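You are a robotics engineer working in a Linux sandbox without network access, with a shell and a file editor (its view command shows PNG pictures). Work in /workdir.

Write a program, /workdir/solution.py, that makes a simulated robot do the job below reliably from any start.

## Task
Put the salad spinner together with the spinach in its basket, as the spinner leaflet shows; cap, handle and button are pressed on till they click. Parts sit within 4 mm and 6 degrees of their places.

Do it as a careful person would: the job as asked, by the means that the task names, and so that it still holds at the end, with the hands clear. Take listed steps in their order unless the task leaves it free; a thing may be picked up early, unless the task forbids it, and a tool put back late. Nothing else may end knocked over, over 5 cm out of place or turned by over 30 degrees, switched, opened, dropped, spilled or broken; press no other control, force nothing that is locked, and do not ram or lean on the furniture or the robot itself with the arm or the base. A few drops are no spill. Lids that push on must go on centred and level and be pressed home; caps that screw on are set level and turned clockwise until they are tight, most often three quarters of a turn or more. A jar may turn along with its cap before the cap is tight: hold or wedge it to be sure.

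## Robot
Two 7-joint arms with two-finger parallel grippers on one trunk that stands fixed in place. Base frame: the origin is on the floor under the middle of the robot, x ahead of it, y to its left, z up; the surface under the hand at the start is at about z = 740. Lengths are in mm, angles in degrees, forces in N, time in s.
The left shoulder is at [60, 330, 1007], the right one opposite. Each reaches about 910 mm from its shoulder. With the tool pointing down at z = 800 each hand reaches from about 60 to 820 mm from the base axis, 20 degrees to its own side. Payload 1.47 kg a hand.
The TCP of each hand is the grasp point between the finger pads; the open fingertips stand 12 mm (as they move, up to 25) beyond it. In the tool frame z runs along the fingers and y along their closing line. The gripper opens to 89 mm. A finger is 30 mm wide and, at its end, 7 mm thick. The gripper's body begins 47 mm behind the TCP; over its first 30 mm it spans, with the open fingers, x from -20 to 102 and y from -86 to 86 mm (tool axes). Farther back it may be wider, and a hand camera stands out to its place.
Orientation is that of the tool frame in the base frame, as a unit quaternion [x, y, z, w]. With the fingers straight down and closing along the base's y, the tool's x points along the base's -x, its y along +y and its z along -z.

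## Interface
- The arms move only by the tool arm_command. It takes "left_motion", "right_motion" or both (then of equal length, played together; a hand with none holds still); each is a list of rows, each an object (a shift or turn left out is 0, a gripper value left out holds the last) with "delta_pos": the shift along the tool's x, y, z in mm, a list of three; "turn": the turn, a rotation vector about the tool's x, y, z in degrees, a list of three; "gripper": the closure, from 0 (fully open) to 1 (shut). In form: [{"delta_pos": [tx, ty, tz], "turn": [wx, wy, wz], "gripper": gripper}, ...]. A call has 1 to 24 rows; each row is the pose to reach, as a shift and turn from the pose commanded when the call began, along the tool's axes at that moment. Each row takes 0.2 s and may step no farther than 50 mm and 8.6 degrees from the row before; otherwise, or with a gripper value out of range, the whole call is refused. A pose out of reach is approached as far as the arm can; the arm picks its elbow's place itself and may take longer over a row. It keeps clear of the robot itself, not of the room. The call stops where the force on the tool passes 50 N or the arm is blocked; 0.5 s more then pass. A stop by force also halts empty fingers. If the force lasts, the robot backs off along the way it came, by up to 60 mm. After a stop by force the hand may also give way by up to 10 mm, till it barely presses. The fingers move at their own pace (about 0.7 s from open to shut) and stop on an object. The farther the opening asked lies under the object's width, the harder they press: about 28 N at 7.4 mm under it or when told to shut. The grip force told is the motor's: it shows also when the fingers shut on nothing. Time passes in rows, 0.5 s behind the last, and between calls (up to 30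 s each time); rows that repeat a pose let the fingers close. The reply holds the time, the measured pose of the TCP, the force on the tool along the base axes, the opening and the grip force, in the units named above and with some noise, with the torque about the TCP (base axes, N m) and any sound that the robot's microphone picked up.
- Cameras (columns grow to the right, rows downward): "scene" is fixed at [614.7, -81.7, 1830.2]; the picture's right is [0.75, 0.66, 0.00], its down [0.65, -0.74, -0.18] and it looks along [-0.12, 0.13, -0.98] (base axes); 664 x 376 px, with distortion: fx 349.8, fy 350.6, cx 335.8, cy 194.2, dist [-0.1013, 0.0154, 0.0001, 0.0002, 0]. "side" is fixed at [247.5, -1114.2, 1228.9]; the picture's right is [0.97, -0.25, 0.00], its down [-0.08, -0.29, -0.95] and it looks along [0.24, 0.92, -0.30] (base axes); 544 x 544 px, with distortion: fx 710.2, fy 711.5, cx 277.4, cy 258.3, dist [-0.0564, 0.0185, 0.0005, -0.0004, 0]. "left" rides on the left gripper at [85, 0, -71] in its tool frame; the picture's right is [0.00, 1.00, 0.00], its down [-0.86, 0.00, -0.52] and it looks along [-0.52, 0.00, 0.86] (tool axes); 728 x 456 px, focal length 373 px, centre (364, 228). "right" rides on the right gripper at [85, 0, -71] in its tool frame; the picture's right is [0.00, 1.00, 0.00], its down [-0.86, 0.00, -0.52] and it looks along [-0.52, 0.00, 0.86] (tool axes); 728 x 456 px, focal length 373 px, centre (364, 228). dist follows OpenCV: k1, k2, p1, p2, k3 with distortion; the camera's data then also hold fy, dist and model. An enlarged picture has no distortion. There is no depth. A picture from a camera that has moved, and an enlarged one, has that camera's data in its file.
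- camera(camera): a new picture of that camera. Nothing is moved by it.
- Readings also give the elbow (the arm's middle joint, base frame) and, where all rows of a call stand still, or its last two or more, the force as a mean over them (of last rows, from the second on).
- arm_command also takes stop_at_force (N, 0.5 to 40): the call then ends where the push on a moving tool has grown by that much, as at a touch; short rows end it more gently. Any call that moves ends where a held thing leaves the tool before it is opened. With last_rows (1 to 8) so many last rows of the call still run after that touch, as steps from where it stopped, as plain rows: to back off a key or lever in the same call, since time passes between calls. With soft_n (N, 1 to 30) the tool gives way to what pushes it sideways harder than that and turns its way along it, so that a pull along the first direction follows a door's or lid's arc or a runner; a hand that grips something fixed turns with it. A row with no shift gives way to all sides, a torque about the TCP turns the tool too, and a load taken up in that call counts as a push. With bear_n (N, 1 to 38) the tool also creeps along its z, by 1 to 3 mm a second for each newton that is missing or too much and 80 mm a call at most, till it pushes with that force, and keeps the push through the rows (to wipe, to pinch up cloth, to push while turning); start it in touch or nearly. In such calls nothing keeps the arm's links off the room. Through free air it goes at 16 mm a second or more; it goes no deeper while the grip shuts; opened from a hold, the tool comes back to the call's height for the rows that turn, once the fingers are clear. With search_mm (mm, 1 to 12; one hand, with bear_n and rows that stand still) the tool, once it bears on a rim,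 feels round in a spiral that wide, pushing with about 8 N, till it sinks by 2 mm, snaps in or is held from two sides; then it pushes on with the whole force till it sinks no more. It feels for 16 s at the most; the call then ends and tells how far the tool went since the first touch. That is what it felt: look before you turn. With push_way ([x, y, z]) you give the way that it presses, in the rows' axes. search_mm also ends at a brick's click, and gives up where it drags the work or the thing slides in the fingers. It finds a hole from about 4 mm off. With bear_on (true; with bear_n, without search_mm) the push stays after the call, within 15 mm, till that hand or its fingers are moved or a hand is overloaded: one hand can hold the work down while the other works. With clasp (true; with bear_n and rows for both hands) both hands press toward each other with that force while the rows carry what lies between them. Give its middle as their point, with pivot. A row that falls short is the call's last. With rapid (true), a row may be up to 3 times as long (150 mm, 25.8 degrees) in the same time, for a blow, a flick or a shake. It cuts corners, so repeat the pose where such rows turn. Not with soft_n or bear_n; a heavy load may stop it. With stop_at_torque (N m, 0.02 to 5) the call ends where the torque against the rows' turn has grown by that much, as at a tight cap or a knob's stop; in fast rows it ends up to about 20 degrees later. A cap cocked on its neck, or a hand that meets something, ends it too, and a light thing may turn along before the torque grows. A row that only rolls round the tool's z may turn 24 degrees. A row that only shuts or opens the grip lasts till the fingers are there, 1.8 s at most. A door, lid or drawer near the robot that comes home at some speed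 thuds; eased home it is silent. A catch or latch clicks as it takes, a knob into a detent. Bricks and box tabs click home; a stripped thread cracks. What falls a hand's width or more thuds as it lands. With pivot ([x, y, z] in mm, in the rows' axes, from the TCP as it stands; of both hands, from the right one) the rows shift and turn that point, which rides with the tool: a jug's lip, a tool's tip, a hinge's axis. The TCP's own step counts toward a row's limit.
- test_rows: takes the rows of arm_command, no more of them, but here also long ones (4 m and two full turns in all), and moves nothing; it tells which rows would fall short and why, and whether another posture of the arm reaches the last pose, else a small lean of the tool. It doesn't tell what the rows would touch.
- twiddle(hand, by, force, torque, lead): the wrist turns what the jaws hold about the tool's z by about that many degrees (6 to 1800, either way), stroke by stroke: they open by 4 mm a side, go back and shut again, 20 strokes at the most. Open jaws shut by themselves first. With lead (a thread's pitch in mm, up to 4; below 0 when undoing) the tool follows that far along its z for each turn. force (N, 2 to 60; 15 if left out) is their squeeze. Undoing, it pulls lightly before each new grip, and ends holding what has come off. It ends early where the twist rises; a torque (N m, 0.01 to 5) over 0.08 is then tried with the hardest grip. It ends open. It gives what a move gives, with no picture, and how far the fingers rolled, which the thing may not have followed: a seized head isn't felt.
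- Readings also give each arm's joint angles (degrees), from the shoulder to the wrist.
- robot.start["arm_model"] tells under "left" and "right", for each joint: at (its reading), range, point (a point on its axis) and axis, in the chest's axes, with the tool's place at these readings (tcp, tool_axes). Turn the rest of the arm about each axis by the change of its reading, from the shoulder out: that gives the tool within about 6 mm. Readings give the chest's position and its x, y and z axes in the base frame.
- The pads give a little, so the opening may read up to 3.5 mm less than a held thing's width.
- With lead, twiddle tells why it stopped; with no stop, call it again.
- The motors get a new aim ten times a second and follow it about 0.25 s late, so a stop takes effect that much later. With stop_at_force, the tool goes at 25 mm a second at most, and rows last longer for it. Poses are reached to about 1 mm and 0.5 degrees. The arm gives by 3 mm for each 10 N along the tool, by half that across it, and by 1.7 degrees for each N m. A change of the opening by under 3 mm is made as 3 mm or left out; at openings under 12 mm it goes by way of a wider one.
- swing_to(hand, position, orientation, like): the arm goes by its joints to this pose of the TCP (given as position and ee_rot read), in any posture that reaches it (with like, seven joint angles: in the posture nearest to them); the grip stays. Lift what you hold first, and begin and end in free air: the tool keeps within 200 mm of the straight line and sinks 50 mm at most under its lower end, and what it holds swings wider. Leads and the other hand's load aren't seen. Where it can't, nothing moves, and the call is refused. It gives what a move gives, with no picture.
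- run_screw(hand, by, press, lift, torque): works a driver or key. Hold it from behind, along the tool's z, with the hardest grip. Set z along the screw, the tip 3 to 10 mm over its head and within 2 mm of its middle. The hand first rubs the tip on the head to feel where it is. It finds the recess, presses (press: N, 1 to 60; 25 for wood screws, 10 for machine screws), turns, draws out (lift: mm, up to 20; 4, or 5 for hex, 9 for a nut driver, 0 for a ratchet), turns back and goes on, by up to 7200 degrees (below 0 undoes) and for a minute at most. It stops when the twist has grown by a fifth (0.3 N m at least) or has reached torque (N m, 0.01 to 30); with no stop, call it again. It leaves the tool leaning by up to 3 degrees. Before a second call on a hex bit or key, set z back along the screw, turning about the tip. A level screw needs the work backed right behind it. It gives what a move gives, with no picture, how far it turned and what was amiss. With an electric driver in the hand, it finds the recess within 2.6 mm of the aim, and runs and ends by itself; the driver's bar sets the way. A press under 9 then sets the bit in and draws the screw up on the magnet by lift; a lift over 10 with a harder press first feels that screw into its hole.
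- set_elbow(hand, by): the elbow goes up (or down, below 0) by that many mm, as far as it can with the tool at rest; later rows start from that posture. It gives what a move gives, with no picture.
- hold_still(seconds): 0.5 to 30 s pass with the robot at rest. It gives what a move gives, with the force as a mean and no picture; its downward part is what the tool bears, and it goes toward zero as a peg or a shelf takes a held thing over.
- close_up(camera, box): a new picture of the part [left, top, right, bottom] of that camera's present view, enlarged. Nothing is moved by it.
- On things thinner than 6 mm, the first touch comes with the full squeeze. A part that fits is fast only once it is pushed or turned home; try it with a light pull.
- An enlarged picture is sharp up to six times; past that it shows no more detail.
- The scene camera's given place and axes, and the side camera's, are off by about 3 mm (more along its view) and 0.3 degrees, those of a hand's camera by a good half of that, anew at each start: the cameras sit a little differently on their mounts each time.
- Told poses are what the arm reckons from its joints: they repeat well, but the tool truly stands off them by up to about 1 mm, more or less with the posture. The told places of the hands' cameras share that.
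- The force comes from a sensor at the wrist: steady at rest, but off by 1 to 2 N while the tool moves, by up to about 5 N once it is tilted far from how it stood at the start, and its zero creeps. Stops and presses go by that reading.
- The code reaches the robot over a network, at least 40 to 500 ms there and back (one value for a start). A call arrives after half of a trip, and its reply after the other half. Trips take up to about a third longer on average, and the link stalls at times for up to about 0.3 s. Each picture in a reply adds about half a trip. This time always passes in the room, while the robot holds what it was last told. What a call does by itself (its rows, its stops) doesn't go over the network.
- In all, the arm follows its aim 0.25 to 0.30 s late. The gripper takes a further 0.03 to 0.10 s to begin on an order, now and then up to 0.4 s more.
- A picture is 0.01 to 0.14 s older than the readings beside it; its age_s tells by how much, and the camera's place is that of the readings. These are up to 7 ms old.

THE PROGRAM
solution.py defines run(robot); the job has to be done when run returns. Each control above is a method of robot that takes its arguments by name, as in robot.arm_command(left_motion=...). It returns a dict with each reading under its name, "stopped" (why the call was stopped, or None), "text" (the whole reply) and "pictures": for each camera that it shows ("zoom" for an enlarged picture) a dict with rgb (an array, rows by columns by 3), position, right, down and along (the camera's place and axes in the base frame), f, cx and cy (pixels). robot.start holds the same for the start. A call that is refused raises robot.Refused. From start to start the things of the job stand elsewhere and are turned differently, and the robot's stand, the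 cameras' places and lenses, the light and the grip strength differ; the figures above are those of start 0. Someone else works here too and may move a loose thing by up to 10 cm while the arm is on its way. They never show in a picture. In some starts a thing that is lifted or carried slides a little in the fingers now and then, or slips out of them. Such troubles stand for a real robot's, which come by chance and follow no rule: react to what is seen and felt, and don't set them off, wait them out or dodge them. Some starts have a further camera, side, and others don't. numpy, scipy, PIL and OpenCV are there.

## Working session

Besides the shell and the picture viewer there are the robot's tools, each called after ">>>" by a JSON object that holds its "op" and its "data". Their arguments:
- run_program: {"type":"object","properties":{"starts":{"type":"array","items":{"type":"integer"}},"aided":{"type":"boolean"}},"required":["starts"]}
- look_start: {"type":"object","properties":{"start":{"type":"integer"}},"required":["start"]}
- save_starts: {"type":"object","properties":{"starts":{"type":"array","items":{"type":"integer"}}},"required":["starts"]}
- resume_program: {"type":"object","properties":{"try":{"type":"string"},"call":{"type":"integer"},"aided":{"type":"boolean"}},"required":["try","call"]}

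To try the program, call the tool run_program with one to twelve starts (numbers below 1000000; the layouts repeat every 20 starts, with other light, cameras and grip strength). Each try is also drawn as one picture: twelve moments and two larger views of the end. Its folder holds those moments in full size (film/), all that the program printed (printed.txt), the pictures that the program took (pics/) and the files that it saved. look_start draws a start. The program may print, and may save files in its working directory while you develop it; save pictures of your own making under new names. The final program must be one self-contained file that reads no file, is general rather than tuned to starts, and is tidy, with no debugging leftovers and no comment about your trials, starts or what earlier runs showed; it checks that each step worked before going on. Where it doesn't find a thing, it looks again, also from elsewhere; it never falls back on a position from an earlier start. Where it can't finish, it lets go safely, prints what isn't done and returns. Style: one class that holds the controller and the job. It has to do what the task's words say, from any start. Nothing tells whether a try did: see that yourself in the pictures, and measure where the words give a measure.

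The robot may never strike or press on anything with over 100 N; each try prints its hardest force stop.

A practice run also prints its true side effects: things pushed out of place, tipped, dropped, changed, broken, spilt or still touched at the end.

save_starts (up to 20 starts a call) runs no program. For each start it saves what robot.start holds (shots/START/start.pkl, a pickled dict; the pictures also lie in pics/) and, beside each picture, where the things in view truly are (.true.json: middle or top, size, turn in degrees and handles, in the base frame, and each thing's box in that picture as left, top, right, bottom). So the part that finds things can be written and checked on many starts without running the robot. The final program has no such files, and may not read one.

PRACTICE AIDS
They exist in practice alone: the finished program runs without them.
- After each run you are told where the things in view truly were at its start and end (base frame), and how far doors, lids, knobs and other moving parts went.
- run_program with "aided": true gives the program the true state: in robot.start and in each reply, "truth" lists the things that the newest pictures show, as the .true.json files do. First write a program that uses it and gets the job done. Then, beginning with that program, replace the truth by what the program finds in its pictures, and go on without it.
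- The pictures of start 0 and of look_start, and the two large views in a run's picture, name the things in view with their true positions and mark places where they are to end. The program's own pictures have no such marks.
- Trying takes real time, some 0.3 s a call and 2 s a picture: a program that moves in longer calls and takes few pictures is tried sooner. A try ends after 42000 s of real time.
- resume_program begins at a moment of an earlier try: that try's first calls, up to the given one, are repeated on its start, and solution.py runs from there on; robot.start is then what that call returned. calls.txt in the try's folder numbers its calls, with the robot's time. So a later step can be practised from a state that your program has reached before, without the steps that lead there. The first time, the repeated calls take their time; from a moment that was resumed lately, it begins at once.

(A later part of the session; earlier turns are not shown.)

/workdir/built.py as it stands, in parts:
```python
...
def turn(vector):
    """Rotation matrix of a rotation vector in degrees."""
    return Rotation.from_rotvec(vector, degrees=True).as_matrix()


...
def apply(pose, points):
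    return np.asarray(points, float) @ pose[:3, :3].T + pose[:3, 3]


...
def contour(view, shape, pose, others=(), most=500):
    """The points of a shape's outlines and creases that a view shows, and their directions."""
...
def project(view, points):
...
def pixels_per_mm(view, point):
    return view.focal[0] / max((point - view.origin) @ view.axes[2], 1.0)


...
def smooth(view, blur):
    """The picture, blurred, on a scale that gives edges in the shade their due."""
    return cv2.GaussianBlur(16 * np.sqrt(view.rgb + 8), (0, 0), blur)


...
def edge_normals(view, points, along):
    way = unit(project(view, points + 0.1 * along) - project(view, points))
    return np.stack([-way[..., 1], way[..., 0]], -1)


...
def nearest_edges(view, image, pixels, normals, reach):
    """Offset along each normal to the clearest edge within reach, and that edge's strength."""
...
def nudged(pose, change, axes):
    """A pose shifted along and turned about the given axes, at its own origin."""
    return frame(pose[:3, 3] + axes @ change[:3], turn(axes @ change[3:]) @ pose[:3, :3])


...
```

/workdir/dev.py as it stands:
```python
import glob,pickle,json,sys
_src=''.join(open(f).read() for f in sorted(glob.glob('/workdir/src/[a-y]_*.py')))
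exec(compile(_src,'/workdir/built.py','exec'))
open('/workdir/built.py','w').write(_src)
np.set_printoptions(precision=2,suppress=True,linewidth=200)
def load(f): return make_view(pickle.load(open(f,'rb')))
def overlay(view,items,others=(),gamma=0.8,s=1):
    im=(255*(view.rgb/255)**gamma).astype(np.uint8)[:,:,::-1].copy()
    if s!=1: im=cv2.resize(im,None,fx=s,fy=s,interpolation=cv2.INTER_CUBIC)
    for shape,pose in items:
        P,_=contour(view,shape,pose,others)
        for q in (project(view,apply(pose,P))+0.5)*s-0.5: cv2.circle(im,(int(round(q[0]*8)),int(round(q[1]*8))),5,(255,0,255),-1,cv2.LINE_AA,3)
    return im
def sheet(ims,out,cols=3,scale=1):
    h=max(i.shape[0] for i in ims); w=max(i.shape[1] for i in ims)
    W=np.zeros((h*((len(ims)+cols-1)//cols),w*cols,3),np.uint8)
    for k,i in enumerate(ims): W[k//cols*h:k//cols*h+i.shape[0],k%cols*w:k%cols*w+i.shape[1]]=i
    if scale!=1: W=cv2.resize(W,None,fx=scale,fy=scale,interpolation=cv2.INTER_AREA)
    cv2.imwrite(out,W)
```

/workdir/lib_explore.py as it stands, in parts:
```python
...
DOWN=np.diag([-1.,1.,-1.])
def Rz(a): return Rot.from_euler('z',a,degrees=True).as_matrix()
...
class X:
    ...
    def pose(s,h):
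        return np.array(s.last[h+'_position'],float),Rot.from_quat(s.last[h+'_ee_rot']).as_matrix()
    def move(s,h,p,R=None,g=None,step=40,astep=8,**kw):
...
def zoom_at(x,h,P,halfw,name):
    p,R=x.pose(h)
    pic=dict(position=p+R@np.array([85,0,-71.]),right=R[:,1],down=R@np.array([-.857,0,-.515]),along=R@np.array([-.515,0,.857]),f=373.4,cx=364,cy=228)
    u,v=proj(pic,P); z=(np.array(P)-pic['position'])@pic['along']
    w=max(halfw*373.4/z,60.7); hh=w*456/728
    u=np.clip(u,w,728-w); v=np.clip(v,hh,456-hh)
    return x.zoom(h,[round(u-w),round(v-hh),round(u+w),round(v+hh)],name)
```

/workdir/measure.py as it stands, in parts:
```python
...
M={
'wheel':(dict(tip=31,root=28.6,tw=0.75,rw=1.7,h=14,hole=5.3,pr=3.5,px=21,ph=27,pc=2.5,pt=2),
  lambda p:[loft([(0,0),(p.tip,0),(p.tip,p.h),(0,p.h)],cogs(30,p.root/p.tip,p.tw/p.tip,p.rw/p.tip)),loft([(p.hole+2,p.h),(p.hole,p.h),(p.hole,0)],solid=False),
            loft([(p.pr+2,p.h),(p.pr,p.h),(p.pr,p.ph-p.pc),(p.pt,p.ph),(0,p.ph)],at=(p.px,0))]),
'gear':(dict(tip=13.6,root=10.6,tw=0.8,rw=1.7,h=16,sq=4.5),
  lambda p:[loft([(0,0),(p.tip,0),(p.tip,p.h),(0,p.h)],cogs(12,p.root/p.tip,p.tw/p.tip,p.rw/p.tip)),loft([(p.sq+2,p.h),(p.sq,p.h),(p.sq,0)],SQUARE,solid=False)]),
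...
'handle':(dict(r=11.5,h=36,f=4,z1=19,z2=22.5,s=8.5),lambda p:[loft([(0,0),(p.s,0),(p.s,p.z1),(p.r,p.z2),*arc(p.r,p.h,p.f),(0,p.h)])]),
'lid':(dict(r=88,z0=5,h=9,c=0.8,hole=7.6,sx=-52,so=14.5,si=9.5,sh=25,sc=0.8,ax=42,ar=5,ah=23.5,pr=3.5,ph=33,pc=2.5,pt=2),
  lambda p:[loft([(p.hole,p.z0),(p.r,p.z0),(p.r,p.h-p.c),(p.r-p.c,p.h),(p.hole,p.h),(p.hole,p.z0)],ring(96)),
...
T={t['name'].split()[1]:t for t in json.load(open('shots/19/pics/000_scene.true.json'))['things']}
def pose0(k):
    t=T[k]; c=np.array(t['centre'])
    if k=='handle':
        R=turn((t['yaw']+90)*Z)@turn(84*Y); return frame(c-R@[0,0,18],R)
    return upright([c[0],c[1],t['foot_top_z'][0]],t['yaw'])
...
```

View /workdir/v.png

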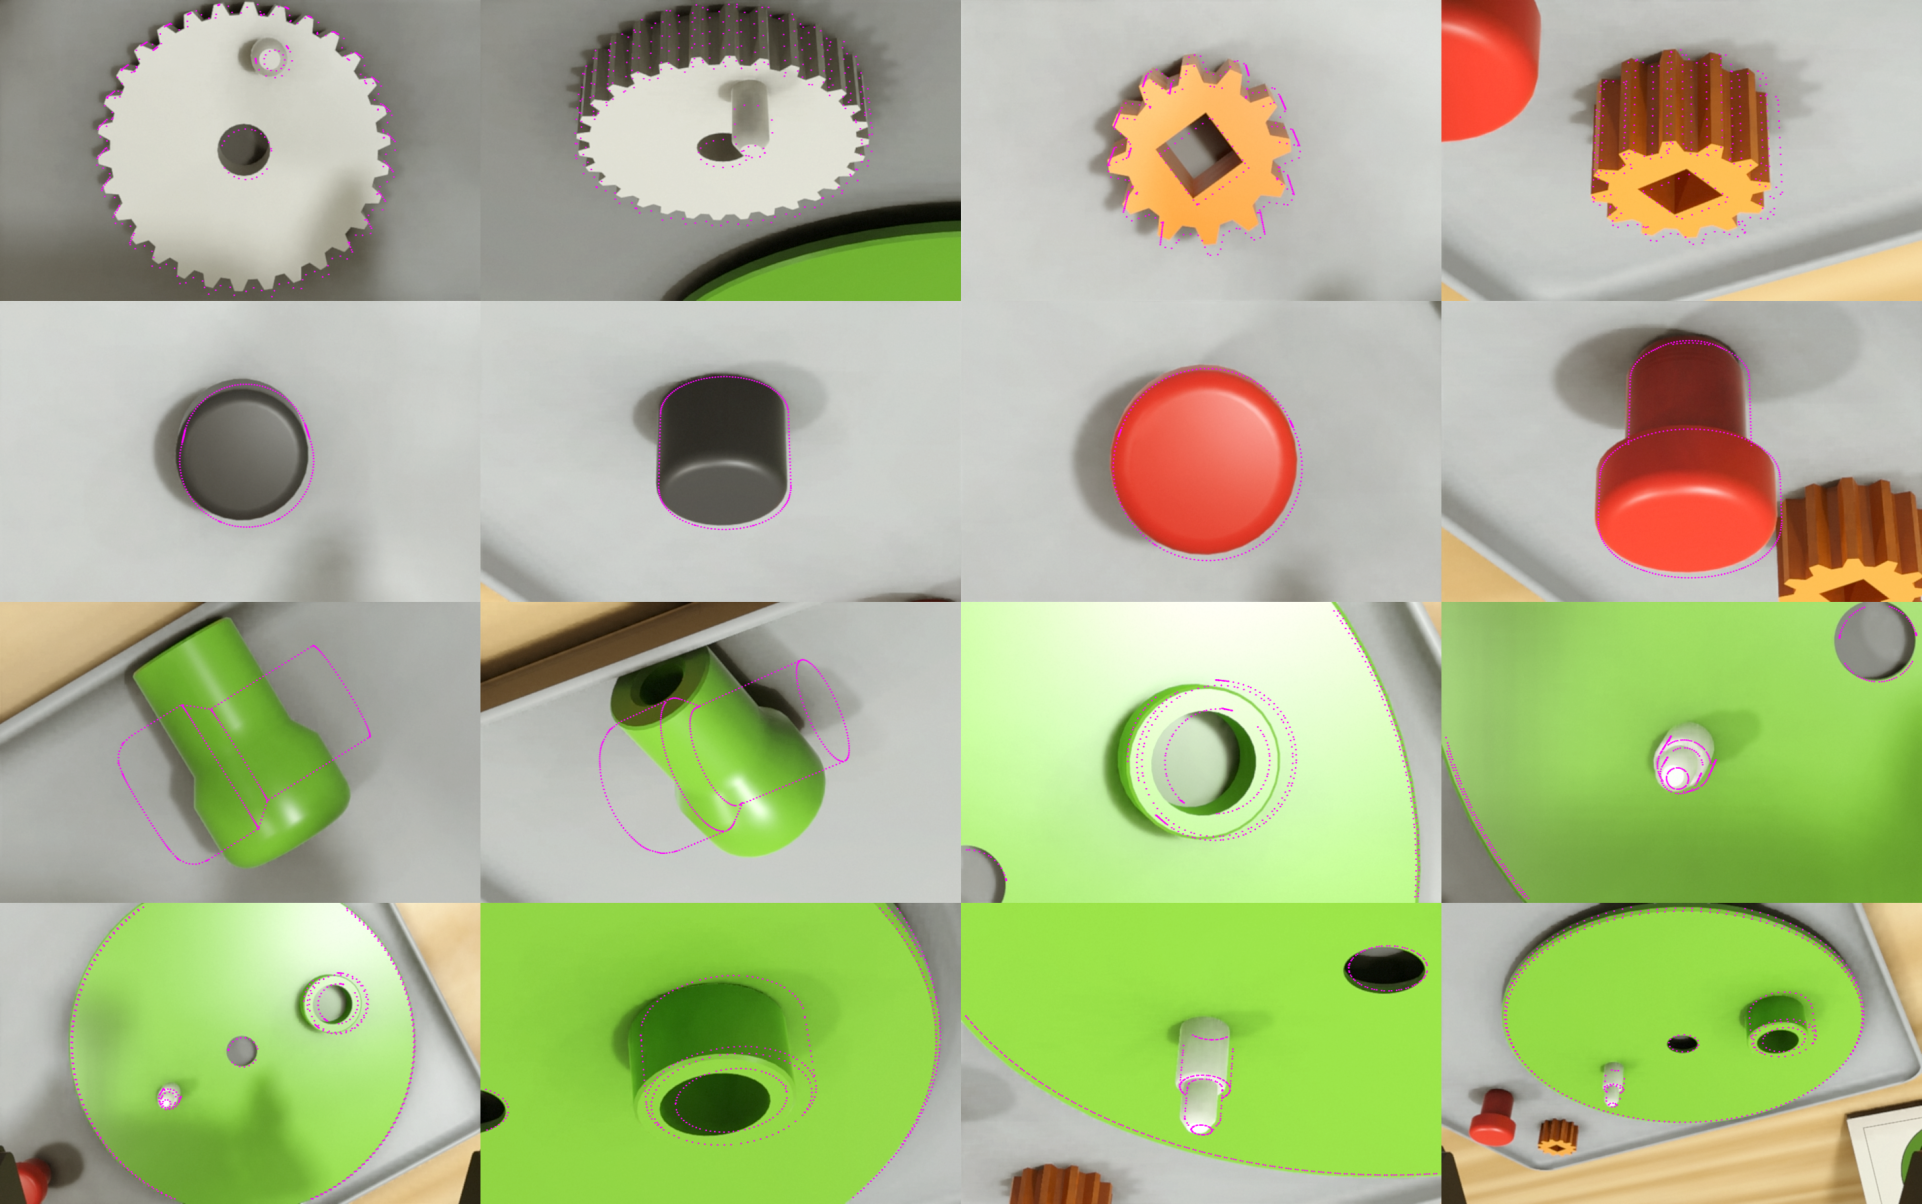

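```bash
cd /workdir; sed -i 's/turn((t\[.yaw.\]+90)\*Z)/turn((t["yaw"]+180)*Z)/; s/sx=-52/sx=-50/; s/hole=7.6/hole=7.6/; s/dict(r=88,z0=5,h=9/dict(r=89,z0=6,h=10/' measure.py
cat > bundle.py <<'E'
from measure import *
import copy
hand={'left':['bowl','basket','disc'],'right':['lid','wheel','gear','cap','button','handle']}[sys.argv[1]]
fixed={'lid':['z0'],'disc':['z0'],'basket':['hb','rb','f'],'bowl':['dz'],'wheel':['h'],'gear':['h'],'cap':['h'],'button':['h'],'handle':[]}
views={k:[(int(f.split('_')[-2]),load(f)) for f in sorted(glob.glob(f'runs/008_start19/{k}_?_?.pkl')) if not(k=='bowl' and f.split('_')[-2] in '23')] for k in hand}
names=[];x0=[];sg=[]
def add(n,v,s): names.append(n);x0.append(v);sg.append(s)
for i in range(6): add(('m',i),0,2 if i<3 else 0.3)
for k in hand:
    for i in range(6): add((k,'p',i),0,[2,2,1,*([3,3,3] if k=='handle' else [1e-3,1e-3,2 if k in('wheel','gear','lid','disc') else 1e-3])][i])
    for n,v in M[k][0].items(): add((k,n),v,0.3 if n in fixed[k] else 2)
    for j in range(4):
        for i in range(3): add((k,'v',j,i),0,0.2)
x0=np.array(x0,float);sg=np.array(sg);x=x0.copy();ix={n:i for i,n in enumerate(names)}
def cam(v,k,j,x):
    w=copy.copy(v); m=x[:6]
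    w.origin=v.origin+v.axes.T@m[:3]+np.array([x[ix[k,'v',j,i]] for i in range(3)]); w.axes=turn(m[3:])@v.axes; return w
def shp(k,x): return M[k][1](Record(**{n:x[ix[k,n]] for n in M[k][0]}))
def pos(k,x): return nudged(pose0(k),np.array([x[ix[k,'p',i]] for i in range(6)]),np.eye(3))
allp=lambda s:np.vstack([b.points for b in s])
for it,reach in enumerate([2,1.5,1,0.7,0.5,0.35,0.3,0.3]):
    H=np.diag(sg**-2.);g=-(x-x0)/sg**2
    for k in hand:
        S=shp(k,x);P=allp(S);tree=cKDTree(P);pose=pos(k,x);dP={}
        for n in M[k][0]:
            for e in (1e-4,-1e-4):
                y=x.copy();y[ix[k,n]]+=e;Q=allp(shp(k,y))
                if Q.shape==P.shape: dP[n]=(Q-P)/e;break
        for j,v in views[k]:
            w=cam(v,k,j,x);pts,al=contour(w,S,pose,most=1500)
            if len(pts)<10: continue
            idx=tree.query(pts)[1];W=apply(pose,pts);px=project(w,W);nr=edge_normals(w,W,al@pose[:3,:3].T)
            sc=pixels_per_mm(w,W.mean(0));span=max(2.5,reach*sc)
            gap,st=nearest_edges(w,smooth(w,1.0),px,nr,span)
            J=np.zeros((len(pts),len(x)))
            for n in dP: J[:,ix[k,n]]=((project(w,apply(pose,pts+1e-3*dP[n][idx]))-px)*nr).sum(1)/1e-3
            for c in [*range(6),*[ix[k,'p',i] for i in range(6)],*[ix[k,'v',j,i] for i in range(3)]]:
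                y=x.copy();y[c]+=1e-3;J[:,c]=((project(cam(v,k,j,y),apply(pos(k,y),pts))-px)*nr).sum(1)/1e-3
            wt=np.clip((st-.5)/2,0,1)*np.clip(1-(gap/(1.2*span))**2,0,1)**2/span**2
            H+=J.T@(J*wt[:,None]);g+=J.T@(wt*gap)
    x+=np.linalg.solve(H,g)
print('mount',x[:6])
ims=[]
for k in hand:
    print(k,pos(k,x)[:3,3],'d',np.array([x[ix[k,'p',i]] for i in range(6)]),{n:round(float(x[ix[k,n]]),2) for n in M[k][0]})
    print('     views',np.array([[x[ix[k,'v',j,i]] for i in range(3)] for j in range(4)]).ravel())
    ims+=[overlay(cam(v,k,j,x),[(shp(k,x),pos(k,x))]) for j,v in views[k] if j==1 or(j==2 and sys.argv[1]=='left')]
sheet(ims,'v.png',3 if sys.argv[1]=='right' else 3,0.85)
E
time python3 bundle.py right
```

```text
mount [-0.14  0.41 -9.05  0.06  0.12 -0.17]
lid [ 550.28 -149.22  743.67] d [-0.72 -1.22 -0.33 -0.   -0.   -0.08] {'r': 91.31, 'z0': 5.88, 'h': 9.94, 'c': 0.31, 'hole': 8.0, 'sx': -51.31, 'so': 14.5, 'si': 9.5, 'sh': 26.69, 'sc': 0.8, 'ax': 43.65, 'ar': 5.12, 'ah': 24.77, 'pr': 3.62, 'ph': 34.15, 'pc': 2.08, 'pt': 2.12}
     views [ 0.01 -0.15  0.06 -0.08  0.06 -0.06  0.25  0.16  0.03 -0.17 -0.06 -0.02]
wheel [ 402.25 -139.8   744.07] d [-0.75 -0.8   0.07 -0.   -0.    0.49] {'tip': 31.56, 'root': 28.92, 'tw': 0.9, 'rw': 2.03, 'h': 13.4, 'hole': 5.63, 'pr': 3.62, 'px': 21.22, 'ph': 27.87, 'pc': 2.3, 'pt': 2.1}
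     views [-0.01 -0.03 -0.17 -0.03 -0.26  0.06 -0.08  0.21  0.02  0.14  0.08  0.09]
gear [ 606.1  -277.95  744.12] d [-0.9  -0.95  0.12 -0.    0.    0.49] {'tip': 13.44, 'root': 10.68, 'tw': 0.94, 'rw': 1.84, 'h': 16.47, 'sq': 4.56}
     views [-0.01  0.1   0.02  0.17  0.33  0.12  0.12  0.05 -0.11 -0.27 -0.46 -0.04]
cap [ 476.12 -279.96  744.04] d [-0.88 -0.96  0.04  0.    0.   -0.  ] {'r': 9.74, 'h': 15.3, 'f': 1.74}
     views [-0.01 -0.06 -0.06 -0.07 -0.18 -0.06 -0.07 -0.01  0.08  0.15  0.25  0.03]
button [ 553.15 -280.88  743.78] d [-0.85 -0.88 -0.22  0.   -0.   -0.  ] {'r': 13.34, 'h': 30.65, 'f': 2.25, 'hz': 20.63, 's': 9.15, 'c': 2.74, 'cr': 8.33}
     views [-0.22 -0.02 -0.05  0.08 -0.02 -0.02  0.29  0.02 -0.04 -0.15  0.02  0.13]
handle [ 345.29 -262.21  752.99] d [-1.81 -0.9  -0.13  0.72 -0.17 -0.1 ] {'r': 11.87, 'h': 37.18, 'f': 4.55, 'z1': 19.31, 'z2': 23.47, 's': 9.32}
     views [ 0.14 -0.13 -0.11 -0.23 -0.1   0.04  0.16 -0.06 -0.03 -0.05  0.3   0.11]
real	0m9.241s
user	0m14.960s
sys	0m0.824s
```

View /workdir/v.png

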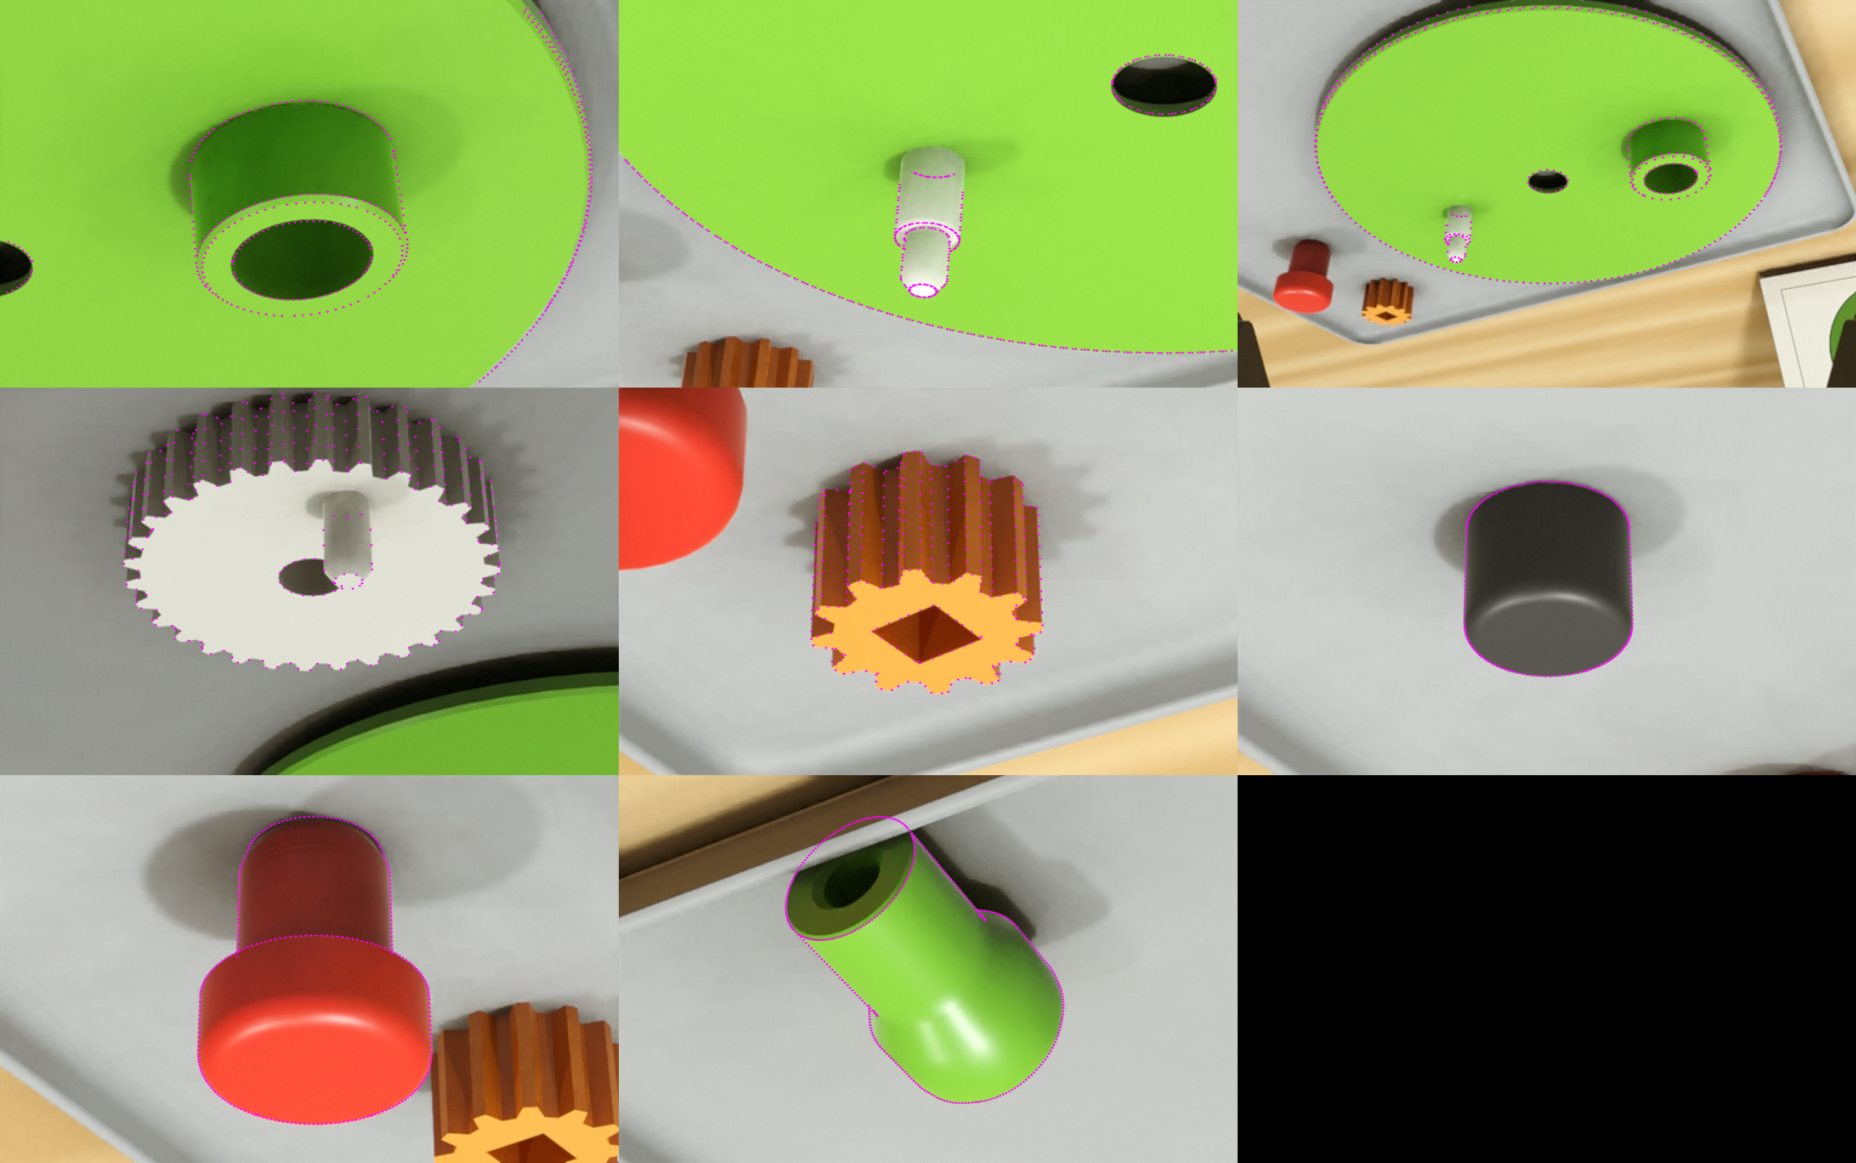

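```bash
cd /workdir; cp lib_explore.py solution.py; cat >> solution.py <<'E'
def run(robot):
    x=X(robot)
    T={t['name']:np.array(t['centre']) for t in robot.start['truth']}
    x.move('right',[400,-420,1040],Rz(-40)@DOWN)
    def shot(h,P,hw,name):
        pic=zoom_at(x,h,P,hw,name); pickle.dump(x.last,open(name+'.state','wb'))
    for nm,h,sub in [('spinner bowl','left',[(0,0,-30,40)]),('spinner basket','left',[(0,0,-20,40),(0,0,0,140)]),('drive disc','left',[(0,0,2,40),(0,0,-10,120)]),('spinner lid','right',[(0,52,0,35),(0,-42,0,30),(0,0,0,130)]),('crank wheel','right',[(0,0,0,50)]),('small gear','right',[(0,0,0,30)]),('axle cap','right',[(0,0,0,30)]),('brake button','right',[(0,0,0,35)]),('crank handle','right',[(0,0,0,38)])]:
        P=T[nm]; k=nm.split()[1]
        if nm=='spinner lid': x.move('left',[400,430,1040])
        s=1 if h=='left' else -1
        low={'bowl':860,'basket':850}.get(k,805)
        for j,(yaw,z) in enumerate([(40,1000),(40,low),(130,low),(220,low),(220,930)]):
            R=Rz(s*yaw)@DOWN
            if j==0: x.move(h,[P[0],P[1],1000],Rz(s*130)@DOWN)
            if j in(2,3): x.move(h,[P[0],P[1],880]); x.move(h,[P[0],P[1],880],R)
            x.move(h,[P[0],P[1],z],R)
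            for i,(a,b,c,hw) in enumerate(sub): shot(h,P+[a,b,c],hw,f'{k}_{j}_{i}')
E
```

```text
(no output)
```

>>> {"op": "run_program", "data": {"starts": [19], "aided": true}}

```text
start 19: the program ran to its end; ended at 224 s after 157 calls; force stops 0; side effects: none; picture: runs/009_start19/film.png
truly, at the start (base frame, mm): spinner bowl middle [427.0, 81.0, 788.0], turned -79.0 degrees; spinner basket middle [564.0, 298.0, 780.0], turned -90.0 degrees; bunch of fresh spinach middle [610.0, 417.0, 764.0], turned -105.0 degrees; bunch of fresh spinach middle [538.0, 425.0, 764.0], turned -30.0 degrees; bunch of fresh spinach middle [451.0, 253.0, 764.0], turned -104.0 degrees; drive disc middle [430.0, 402.0, 765.0], turned -90.0 degrees; spinner lid middle [551.0, -148.0, 760.0], turned -90.0 degrees; small gear middle [607.0, -277.0, 752.0], turned 6.0 degrees; crank wheel middle [403.0, -139.0, 757.0], turned 135.0 degrees; axle cap middle [477.0, -279.0, 751.0], turned -1.0 degrees; crank handle middle [365.0, -261.0, 755.0], turned -179.0 degrees; brake button middle [554.0, -280.0, 759.0], turned 18.0 degrees; grey tray middle [498.0, -190.0, 745.0], turned -90.0 degrees; grey tray middle [498.0, 350.0, 745.0], turned -90.0 degrees
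truly, at the end (base frame, mm): spinner bowl middle [427.0, 81.0, 788.0], turned -79.0 degrees; spinner basket middle [564.0, 298.0, 780.0], turned -90.0 degrees; bunch of fresh spinach middle [610.0, 417.0, 764.0], turned -105.0 degrees; bunch of fresh spinach middle [538.0, 425.0, 764.0], turned -30.0 degrees; bunch of fresh spinach middle [451.0, 253.0, 764.0], turned -104.0 degrees; drive disc middle [423.0, 358.0, 765.0], turned -91.0 degrees; spinner lid middle [551.0, -148.0, 760.0], turned -90.0 degrees; small gear middle [607.0, -277.0, 752.0], turned 6.0 degrees; crank wheel middle [403.0, -139.0, 757.0], turned 135.0 degrees; axle cap middle [477.0, -279.0, 751.0], turned -1.0 degrees; crank handle middle [365.0, -261.0, 755.0], turned -179.0 degrees; brake button middle [554.0, -280.0, 759.0], turned 18.0 degrees; grey tray middle [498.0, -190.0, 745.0], turned -90.0 degrees; grey tray middle [498.0, 350.0, 745.0], turned -90.0 degrees
ght [ 477. -279. 1000.] -> [476.8, -278.4, 999.6] None [0.1, 0.3, 0.2] 88.8
move right [ 477. -279. 1000.] -> [477.0, -279.6, 999.8] None [0.2, 0.1, 0.2] 88.8
move right [ 477. -279.  805.] -> [476.6, -279.8, 805.8] None [0.4, 0.3, 0.3] 88.8
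move right [ 477. -279.  880.] -> [476.1, -277.9, 879.4] None [0.1, 0.5, 0.3] 88.8
move right [ 477. -279.  880.] -> [477.5, -279.9, 879.8] None [-0.1, 0.0, 0.2] 88.8
move right [ 477. -279.  805.] -> [476.9, -278.7, 805.6] None [0.1, 0.0, 0.1] 88.8
move right [ 477. -279.  880.] -> [476.5, -278.5, 879.4] None [0.0, 0.0, 0.0] 88.8
move right [ 477. -279.  880.] -> [477.4, -279.4, 879.9] None [0.0, -0.1, 0.1] 88.8
move right [ 477. -279.  805.] -> [476.5, -278.8, 805.3] None [0.1, 0.2, 0.2] 88.8
move right [ 477. -279.  930.] -> [477.0, -279.2, 929.6] None [0.3, 0.0, 0.1] 88.8
move right [ 554. -280. 1000.] -> [554.2, -278.8, 1000.8] None [-0.1, 0.1, 0.1] 88.8
move right [ 554. -280. 1000.] -> [553.7, -281.3, 999.8] None [0.1, 0.0, 0.1] 88.8
move right [ 554. -280.  805.] -> [553.6, -279.9, 805.0] None [0.2, 0.4, 0.2] 88.8
move right [ 554. -280.  880.] -> [554.5, -279.1, 879.9] None [0.2, 0.3, 0.2] 88.8
move right [ 554. -280.  880.] -> [554.4, -280.7, 880.2] None [0.1, 0.0, 0.0] 88.8
move right [ 554. -280.  805.] -> [553.0, -280.3, 804.6] None [-0.1, 0.3, 0.3] 88.8
move right [ 554. -280.  880.] -> [553.9, -278.9, 880.6] None [-0.2, 0.6, -0.1] 88.8
move right [ 554. -280.  880.] -> [554.8, -280.8, 879.6] None [0.2, -0.1, 0.2] 88.8
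move right [ 554. -280.  805.] -> [553.4, -280.2, 805.1] None [0.1, 0.3, 0.3] 88.8
move right [ 554. -280.  930.] -> [553.8, -278.7, 930.2] None [0.1, 0.6, 0.1] 88.8
move right [ 365. -261. 1000.] -> [365.0, -261.3, 1000.1] None [-0.3, 0.6, -0.1] 88.8
move right [ 365. -261. 1000.] -> [365.2, -261.4, 1000.5] None [0.1, 0.1, 0.2] 88.8
move right [ 365. -261.  805.] -> [365.3, -260.7, 804.7] None [0.2, 0.2, -0.1] 88.8
move right [ 365. -261.  880.] -> [364.0, -260.9, 880.2] None [-0.3, 0.5, 0.1] 88.8
move right [ 365. -261.  880.] -> [365.4, -261.4, 879.9] None [-0.2, 0.1, 0.3] 88.8
move right [ 365. -261.  805.] -> [365.2, -261.1, 805.2] None [0.1, 0.2, 0.1] 88.8
move right [ 365. -261.  880.] -> [364.7, -261.1, 879.8] None [0.1, 0.0, 0.2] 88.8
move right [ 365. -261.  880.] -> [365.2, -260.6, 879.9] None [-0.1, 0.2, 0.1] 88.8
move right [ 365. -261.  805.] -> [364.8, -260.9, 804.9] None [-0.3, 0.4, 0.0] 88.8
move right [ 365. -261.  930.] -> [365.2, -261.5, 930.3] None [0.1, 0.1, 0.2] 88.8
```

```bash
cd /workdir; python3 - <<'E'
s=open('bundle.py').read()
s=s.replace("names=[];","for k in hand:\n    if k!='disc': views[k]+=[(4+int(f.split('_')[-2]),load(f)) for f in sorted(glob.glob(f'runs/009_start19/{k}_?_?.pkl'))]\nnames=[];")
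s=s.replace("for j in range(4):","for j in range(9):").replace("for j in range(4)]","for j in range(9)]")
s=s.replace("for i in range(6): add(('m',i),0,2 if i<3 else 0.3)","for i in range(7): add(('m',i),0,2 if i<3 else 0.3 if i<6 else float(sys.argv[2]))")
s=s.replace("w.axes=turn(m[3:])@v.axes;","w.axes=turn(m[3:])@v.axes; w.focal=v.focal*(1+x[6]/100);").replace("[*range(6),*","[*range(7),*").replace("print('mount',x[:6])","print('mount',x[:7])")
s=s.replace("print('     views',np.array([[x[ix[k,'v',j,i]] for i in range(3)] for j in range(9)]).ravel())","print('     views rms',np.array([[x[ix[k,'v',j,i]] for i in range(3)] for j in range(9)]).std(0))")
open('bundle.py','w').write(s)
E
python3 bundle.py right 1;python3 bundle.py right 0.001; python3 bundle.py left 0.001
```

```text
mount [-0.14 -0.21 -1.92  0.27  0.12 -0.18 -1.32]
lid [ 550.25 -149.28  743.07] d [-0.75 -1.28 -0.93 -0.   -0.   -0.06] {'r': 90.1, 'z0': 5.8, 'h': 10.69, 'c': 0.03, 'hole': 7.97, 'sx': -50.9, 'so': 14.5, 'si': 9.5, 'sh': 26.84, 'sc': 0.8, 'ax': 43.19, 'ar': 5.06, 'ah': 24.79, 'pr': 3.6, 'ph': 34.28, 'pc': 2.24, 'pt': 2.1}
     views rms [0.41 0.38 0.38]
wheel [ 402.29 -139.83  744.44] d [-0.71 -0.83  0.44 -0.   -0.    0.49] {'tip': 30.93, 'root': 28.34, 'tw': 0.89, 'rw': 1.98, 'h': 13.16, 'hole': 5.52, 'pr': 3.55, 'px': 20.82, 'ph': 27.23, 'pc': 2.77, 'pt': 2.05}
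     views rms [0.26 0.27 0.21]
gear [ 606.19 -277.78  744.5 ] d [-0.81 -0.78  0.5  -0.   -0.    0.5 ] {'tip': 13.16, 'root': 10.47, 'tw': 0.93, 'rw': 1.81, 'h': 16.11, 'sq': 4.47}
     views rms [0.36 0.28 0.15]
cap [ 476.12 -279.92  744.27] d [-0.88 -0.92  0.27  0.    0.    0.  ] {'r': 9.55, 'h': 15.17, 'f': 2.02}
     views rms [0.16 0.18 0.09]
button [ 553.1  -280.91  743.64] d [-0.9  -0.91 -0.36  0.    0.   -0.  ] {'r': 13.08, 'h': 30.72, 'f': 2.61, 'hz': 20.61, 's': 9.13, 'c': 3.65, 'cr': 7.7}
     views rms [0.26 0.26 0.18]
handle [ 345.71 -262.21  753.17] d [-1.39 -0.9   0.05 -0.16 -0.11 -0.19] {'r': 11.63, 'h': 36.25, 'f': 4.11, 'z1': 18.94, 'z2': 23.05, 's': 9.14}
     views rms [0.21 0.2  0.16]
mount [-0.19 -0.05 -3.29  0.21  0.1  -0.14 -0.  ]
lid [ 550.36 -149.23  742.94] d [-0.64 -1.23 -1.06  0.   -0.   -0.03] {'r': 89.46, 'z0': 5.77, 'h': 10.83, 'c': 0.09, 'hole': 7.89, 'sx': -50.52, 'so': 14.5, 'si': 9.5, 'sh': 27.03, 'sc': 0.8, 'ax': 42.88, 'ar': 5.02, 'ah': 25.08, 'pr': 3.57, 'ph': 34.44, 'pc': 2.23, 'pt': 2.08}
     views rms [0.38 0.3  0.42]
wheel [ 402.33 -139.85  744.56] d [-0.67 -0.85  0.56 -0.   -0.    0.54] {'tip': 30.75, 'root': 28.18, 'tw': 0.88, 'rw': 1.96, 'h': 13.06, 'hole': 5.48, 'pr': 3.53, 'px': 20.71, 'ph': 27.1, 'pc': 2.78, 'pt': 2.04}
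     views rms [0.16 0.26 0.25]
gear [ 606.25 -277.8   744.62] d [-0.75 -0.8   0.62 -0.   -0.    0.55] {'tip': 13.08, 'root': 10.41, 'tw': 0.92, 'rw': 1.81, 'h': 16.02, 'sq': 4.45}
     views rms [0.3  0.25 0.14]
cap [ 476.15 -279.92  744.38] d [-0.85 -0.92  0.38  0.    0.    0.  ] {'r': 9.49, 'h': 15.07, 'f': 1.97}
     views rms [0.14 0.15 0.03]
button [ 553.14 -280.91  743.79] d [-0.86 -0.91 -0.21  0.    0.   -0.  ] {'r': 13.0, 'h': 30.58, 'f': 2.59, 'hz': 20.53, 's': 9.06, 'c': 3.64, 'cr': 7.59}
     views rms [0.17 0.18 0.16]
handle [ 345.86 -262.21  753.26] d [-1.24 -0.9   0.14 -0.56 -0.11 -0.2 ] {'r': 11.56, 'h': 36.02, 'f': 4.07, 'z1': 18.75, 'z2': 22.9, 's': 9.08}
     views rms [0.1  0.15 0.13]
mount [ 0.09  0.01 -3.41 -0.04  0.17  0.05 -0.  ]
bowl [427.35  81.65 740.03] d [ 0.35  0.65  0.03  0.   -0.   -0.  ] {'ro': 86.72, 'ri': 85.1, 'h': 95.2, 'dr': 15.99, 'dz': 3.0, 'dh': 7.48, 'pr': 5.01, 'ph': 23.43, 'pc': 5.23, 'pt': 1.51}
     views rms [0.2  0.23 0.11]
basket [564.13 298.58 743.39] d [ 0.13  0.58 -0.61 -0.    0.    0.  ] {'ro': 73.98, 'ri': 70.9, 'h': 72.79, 'hb': 66.0, 'rb': 72.89, 'ho': 10.47, 'hi': 5.88, 'hh': 14.92, 'f': 2.95}
     views rms [0.32 0.51 0.51]
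disc [429.87 402.51 744.05] d [-0.13  0.51  0.05 -0.    0.   -0.15] {'r': 75.0, 'z0': 5.06, 'h': 7.73, 'hr': 12.0, 'hh': 18.14, 'jr': 7.0, 'jh': 21.46, 'jc': 1.0, 'sq': 4.03, 'sh': 39.06, 'st': 2.04, 'top': 42.22}
     views rms [0.27 0.19 0.07]
```

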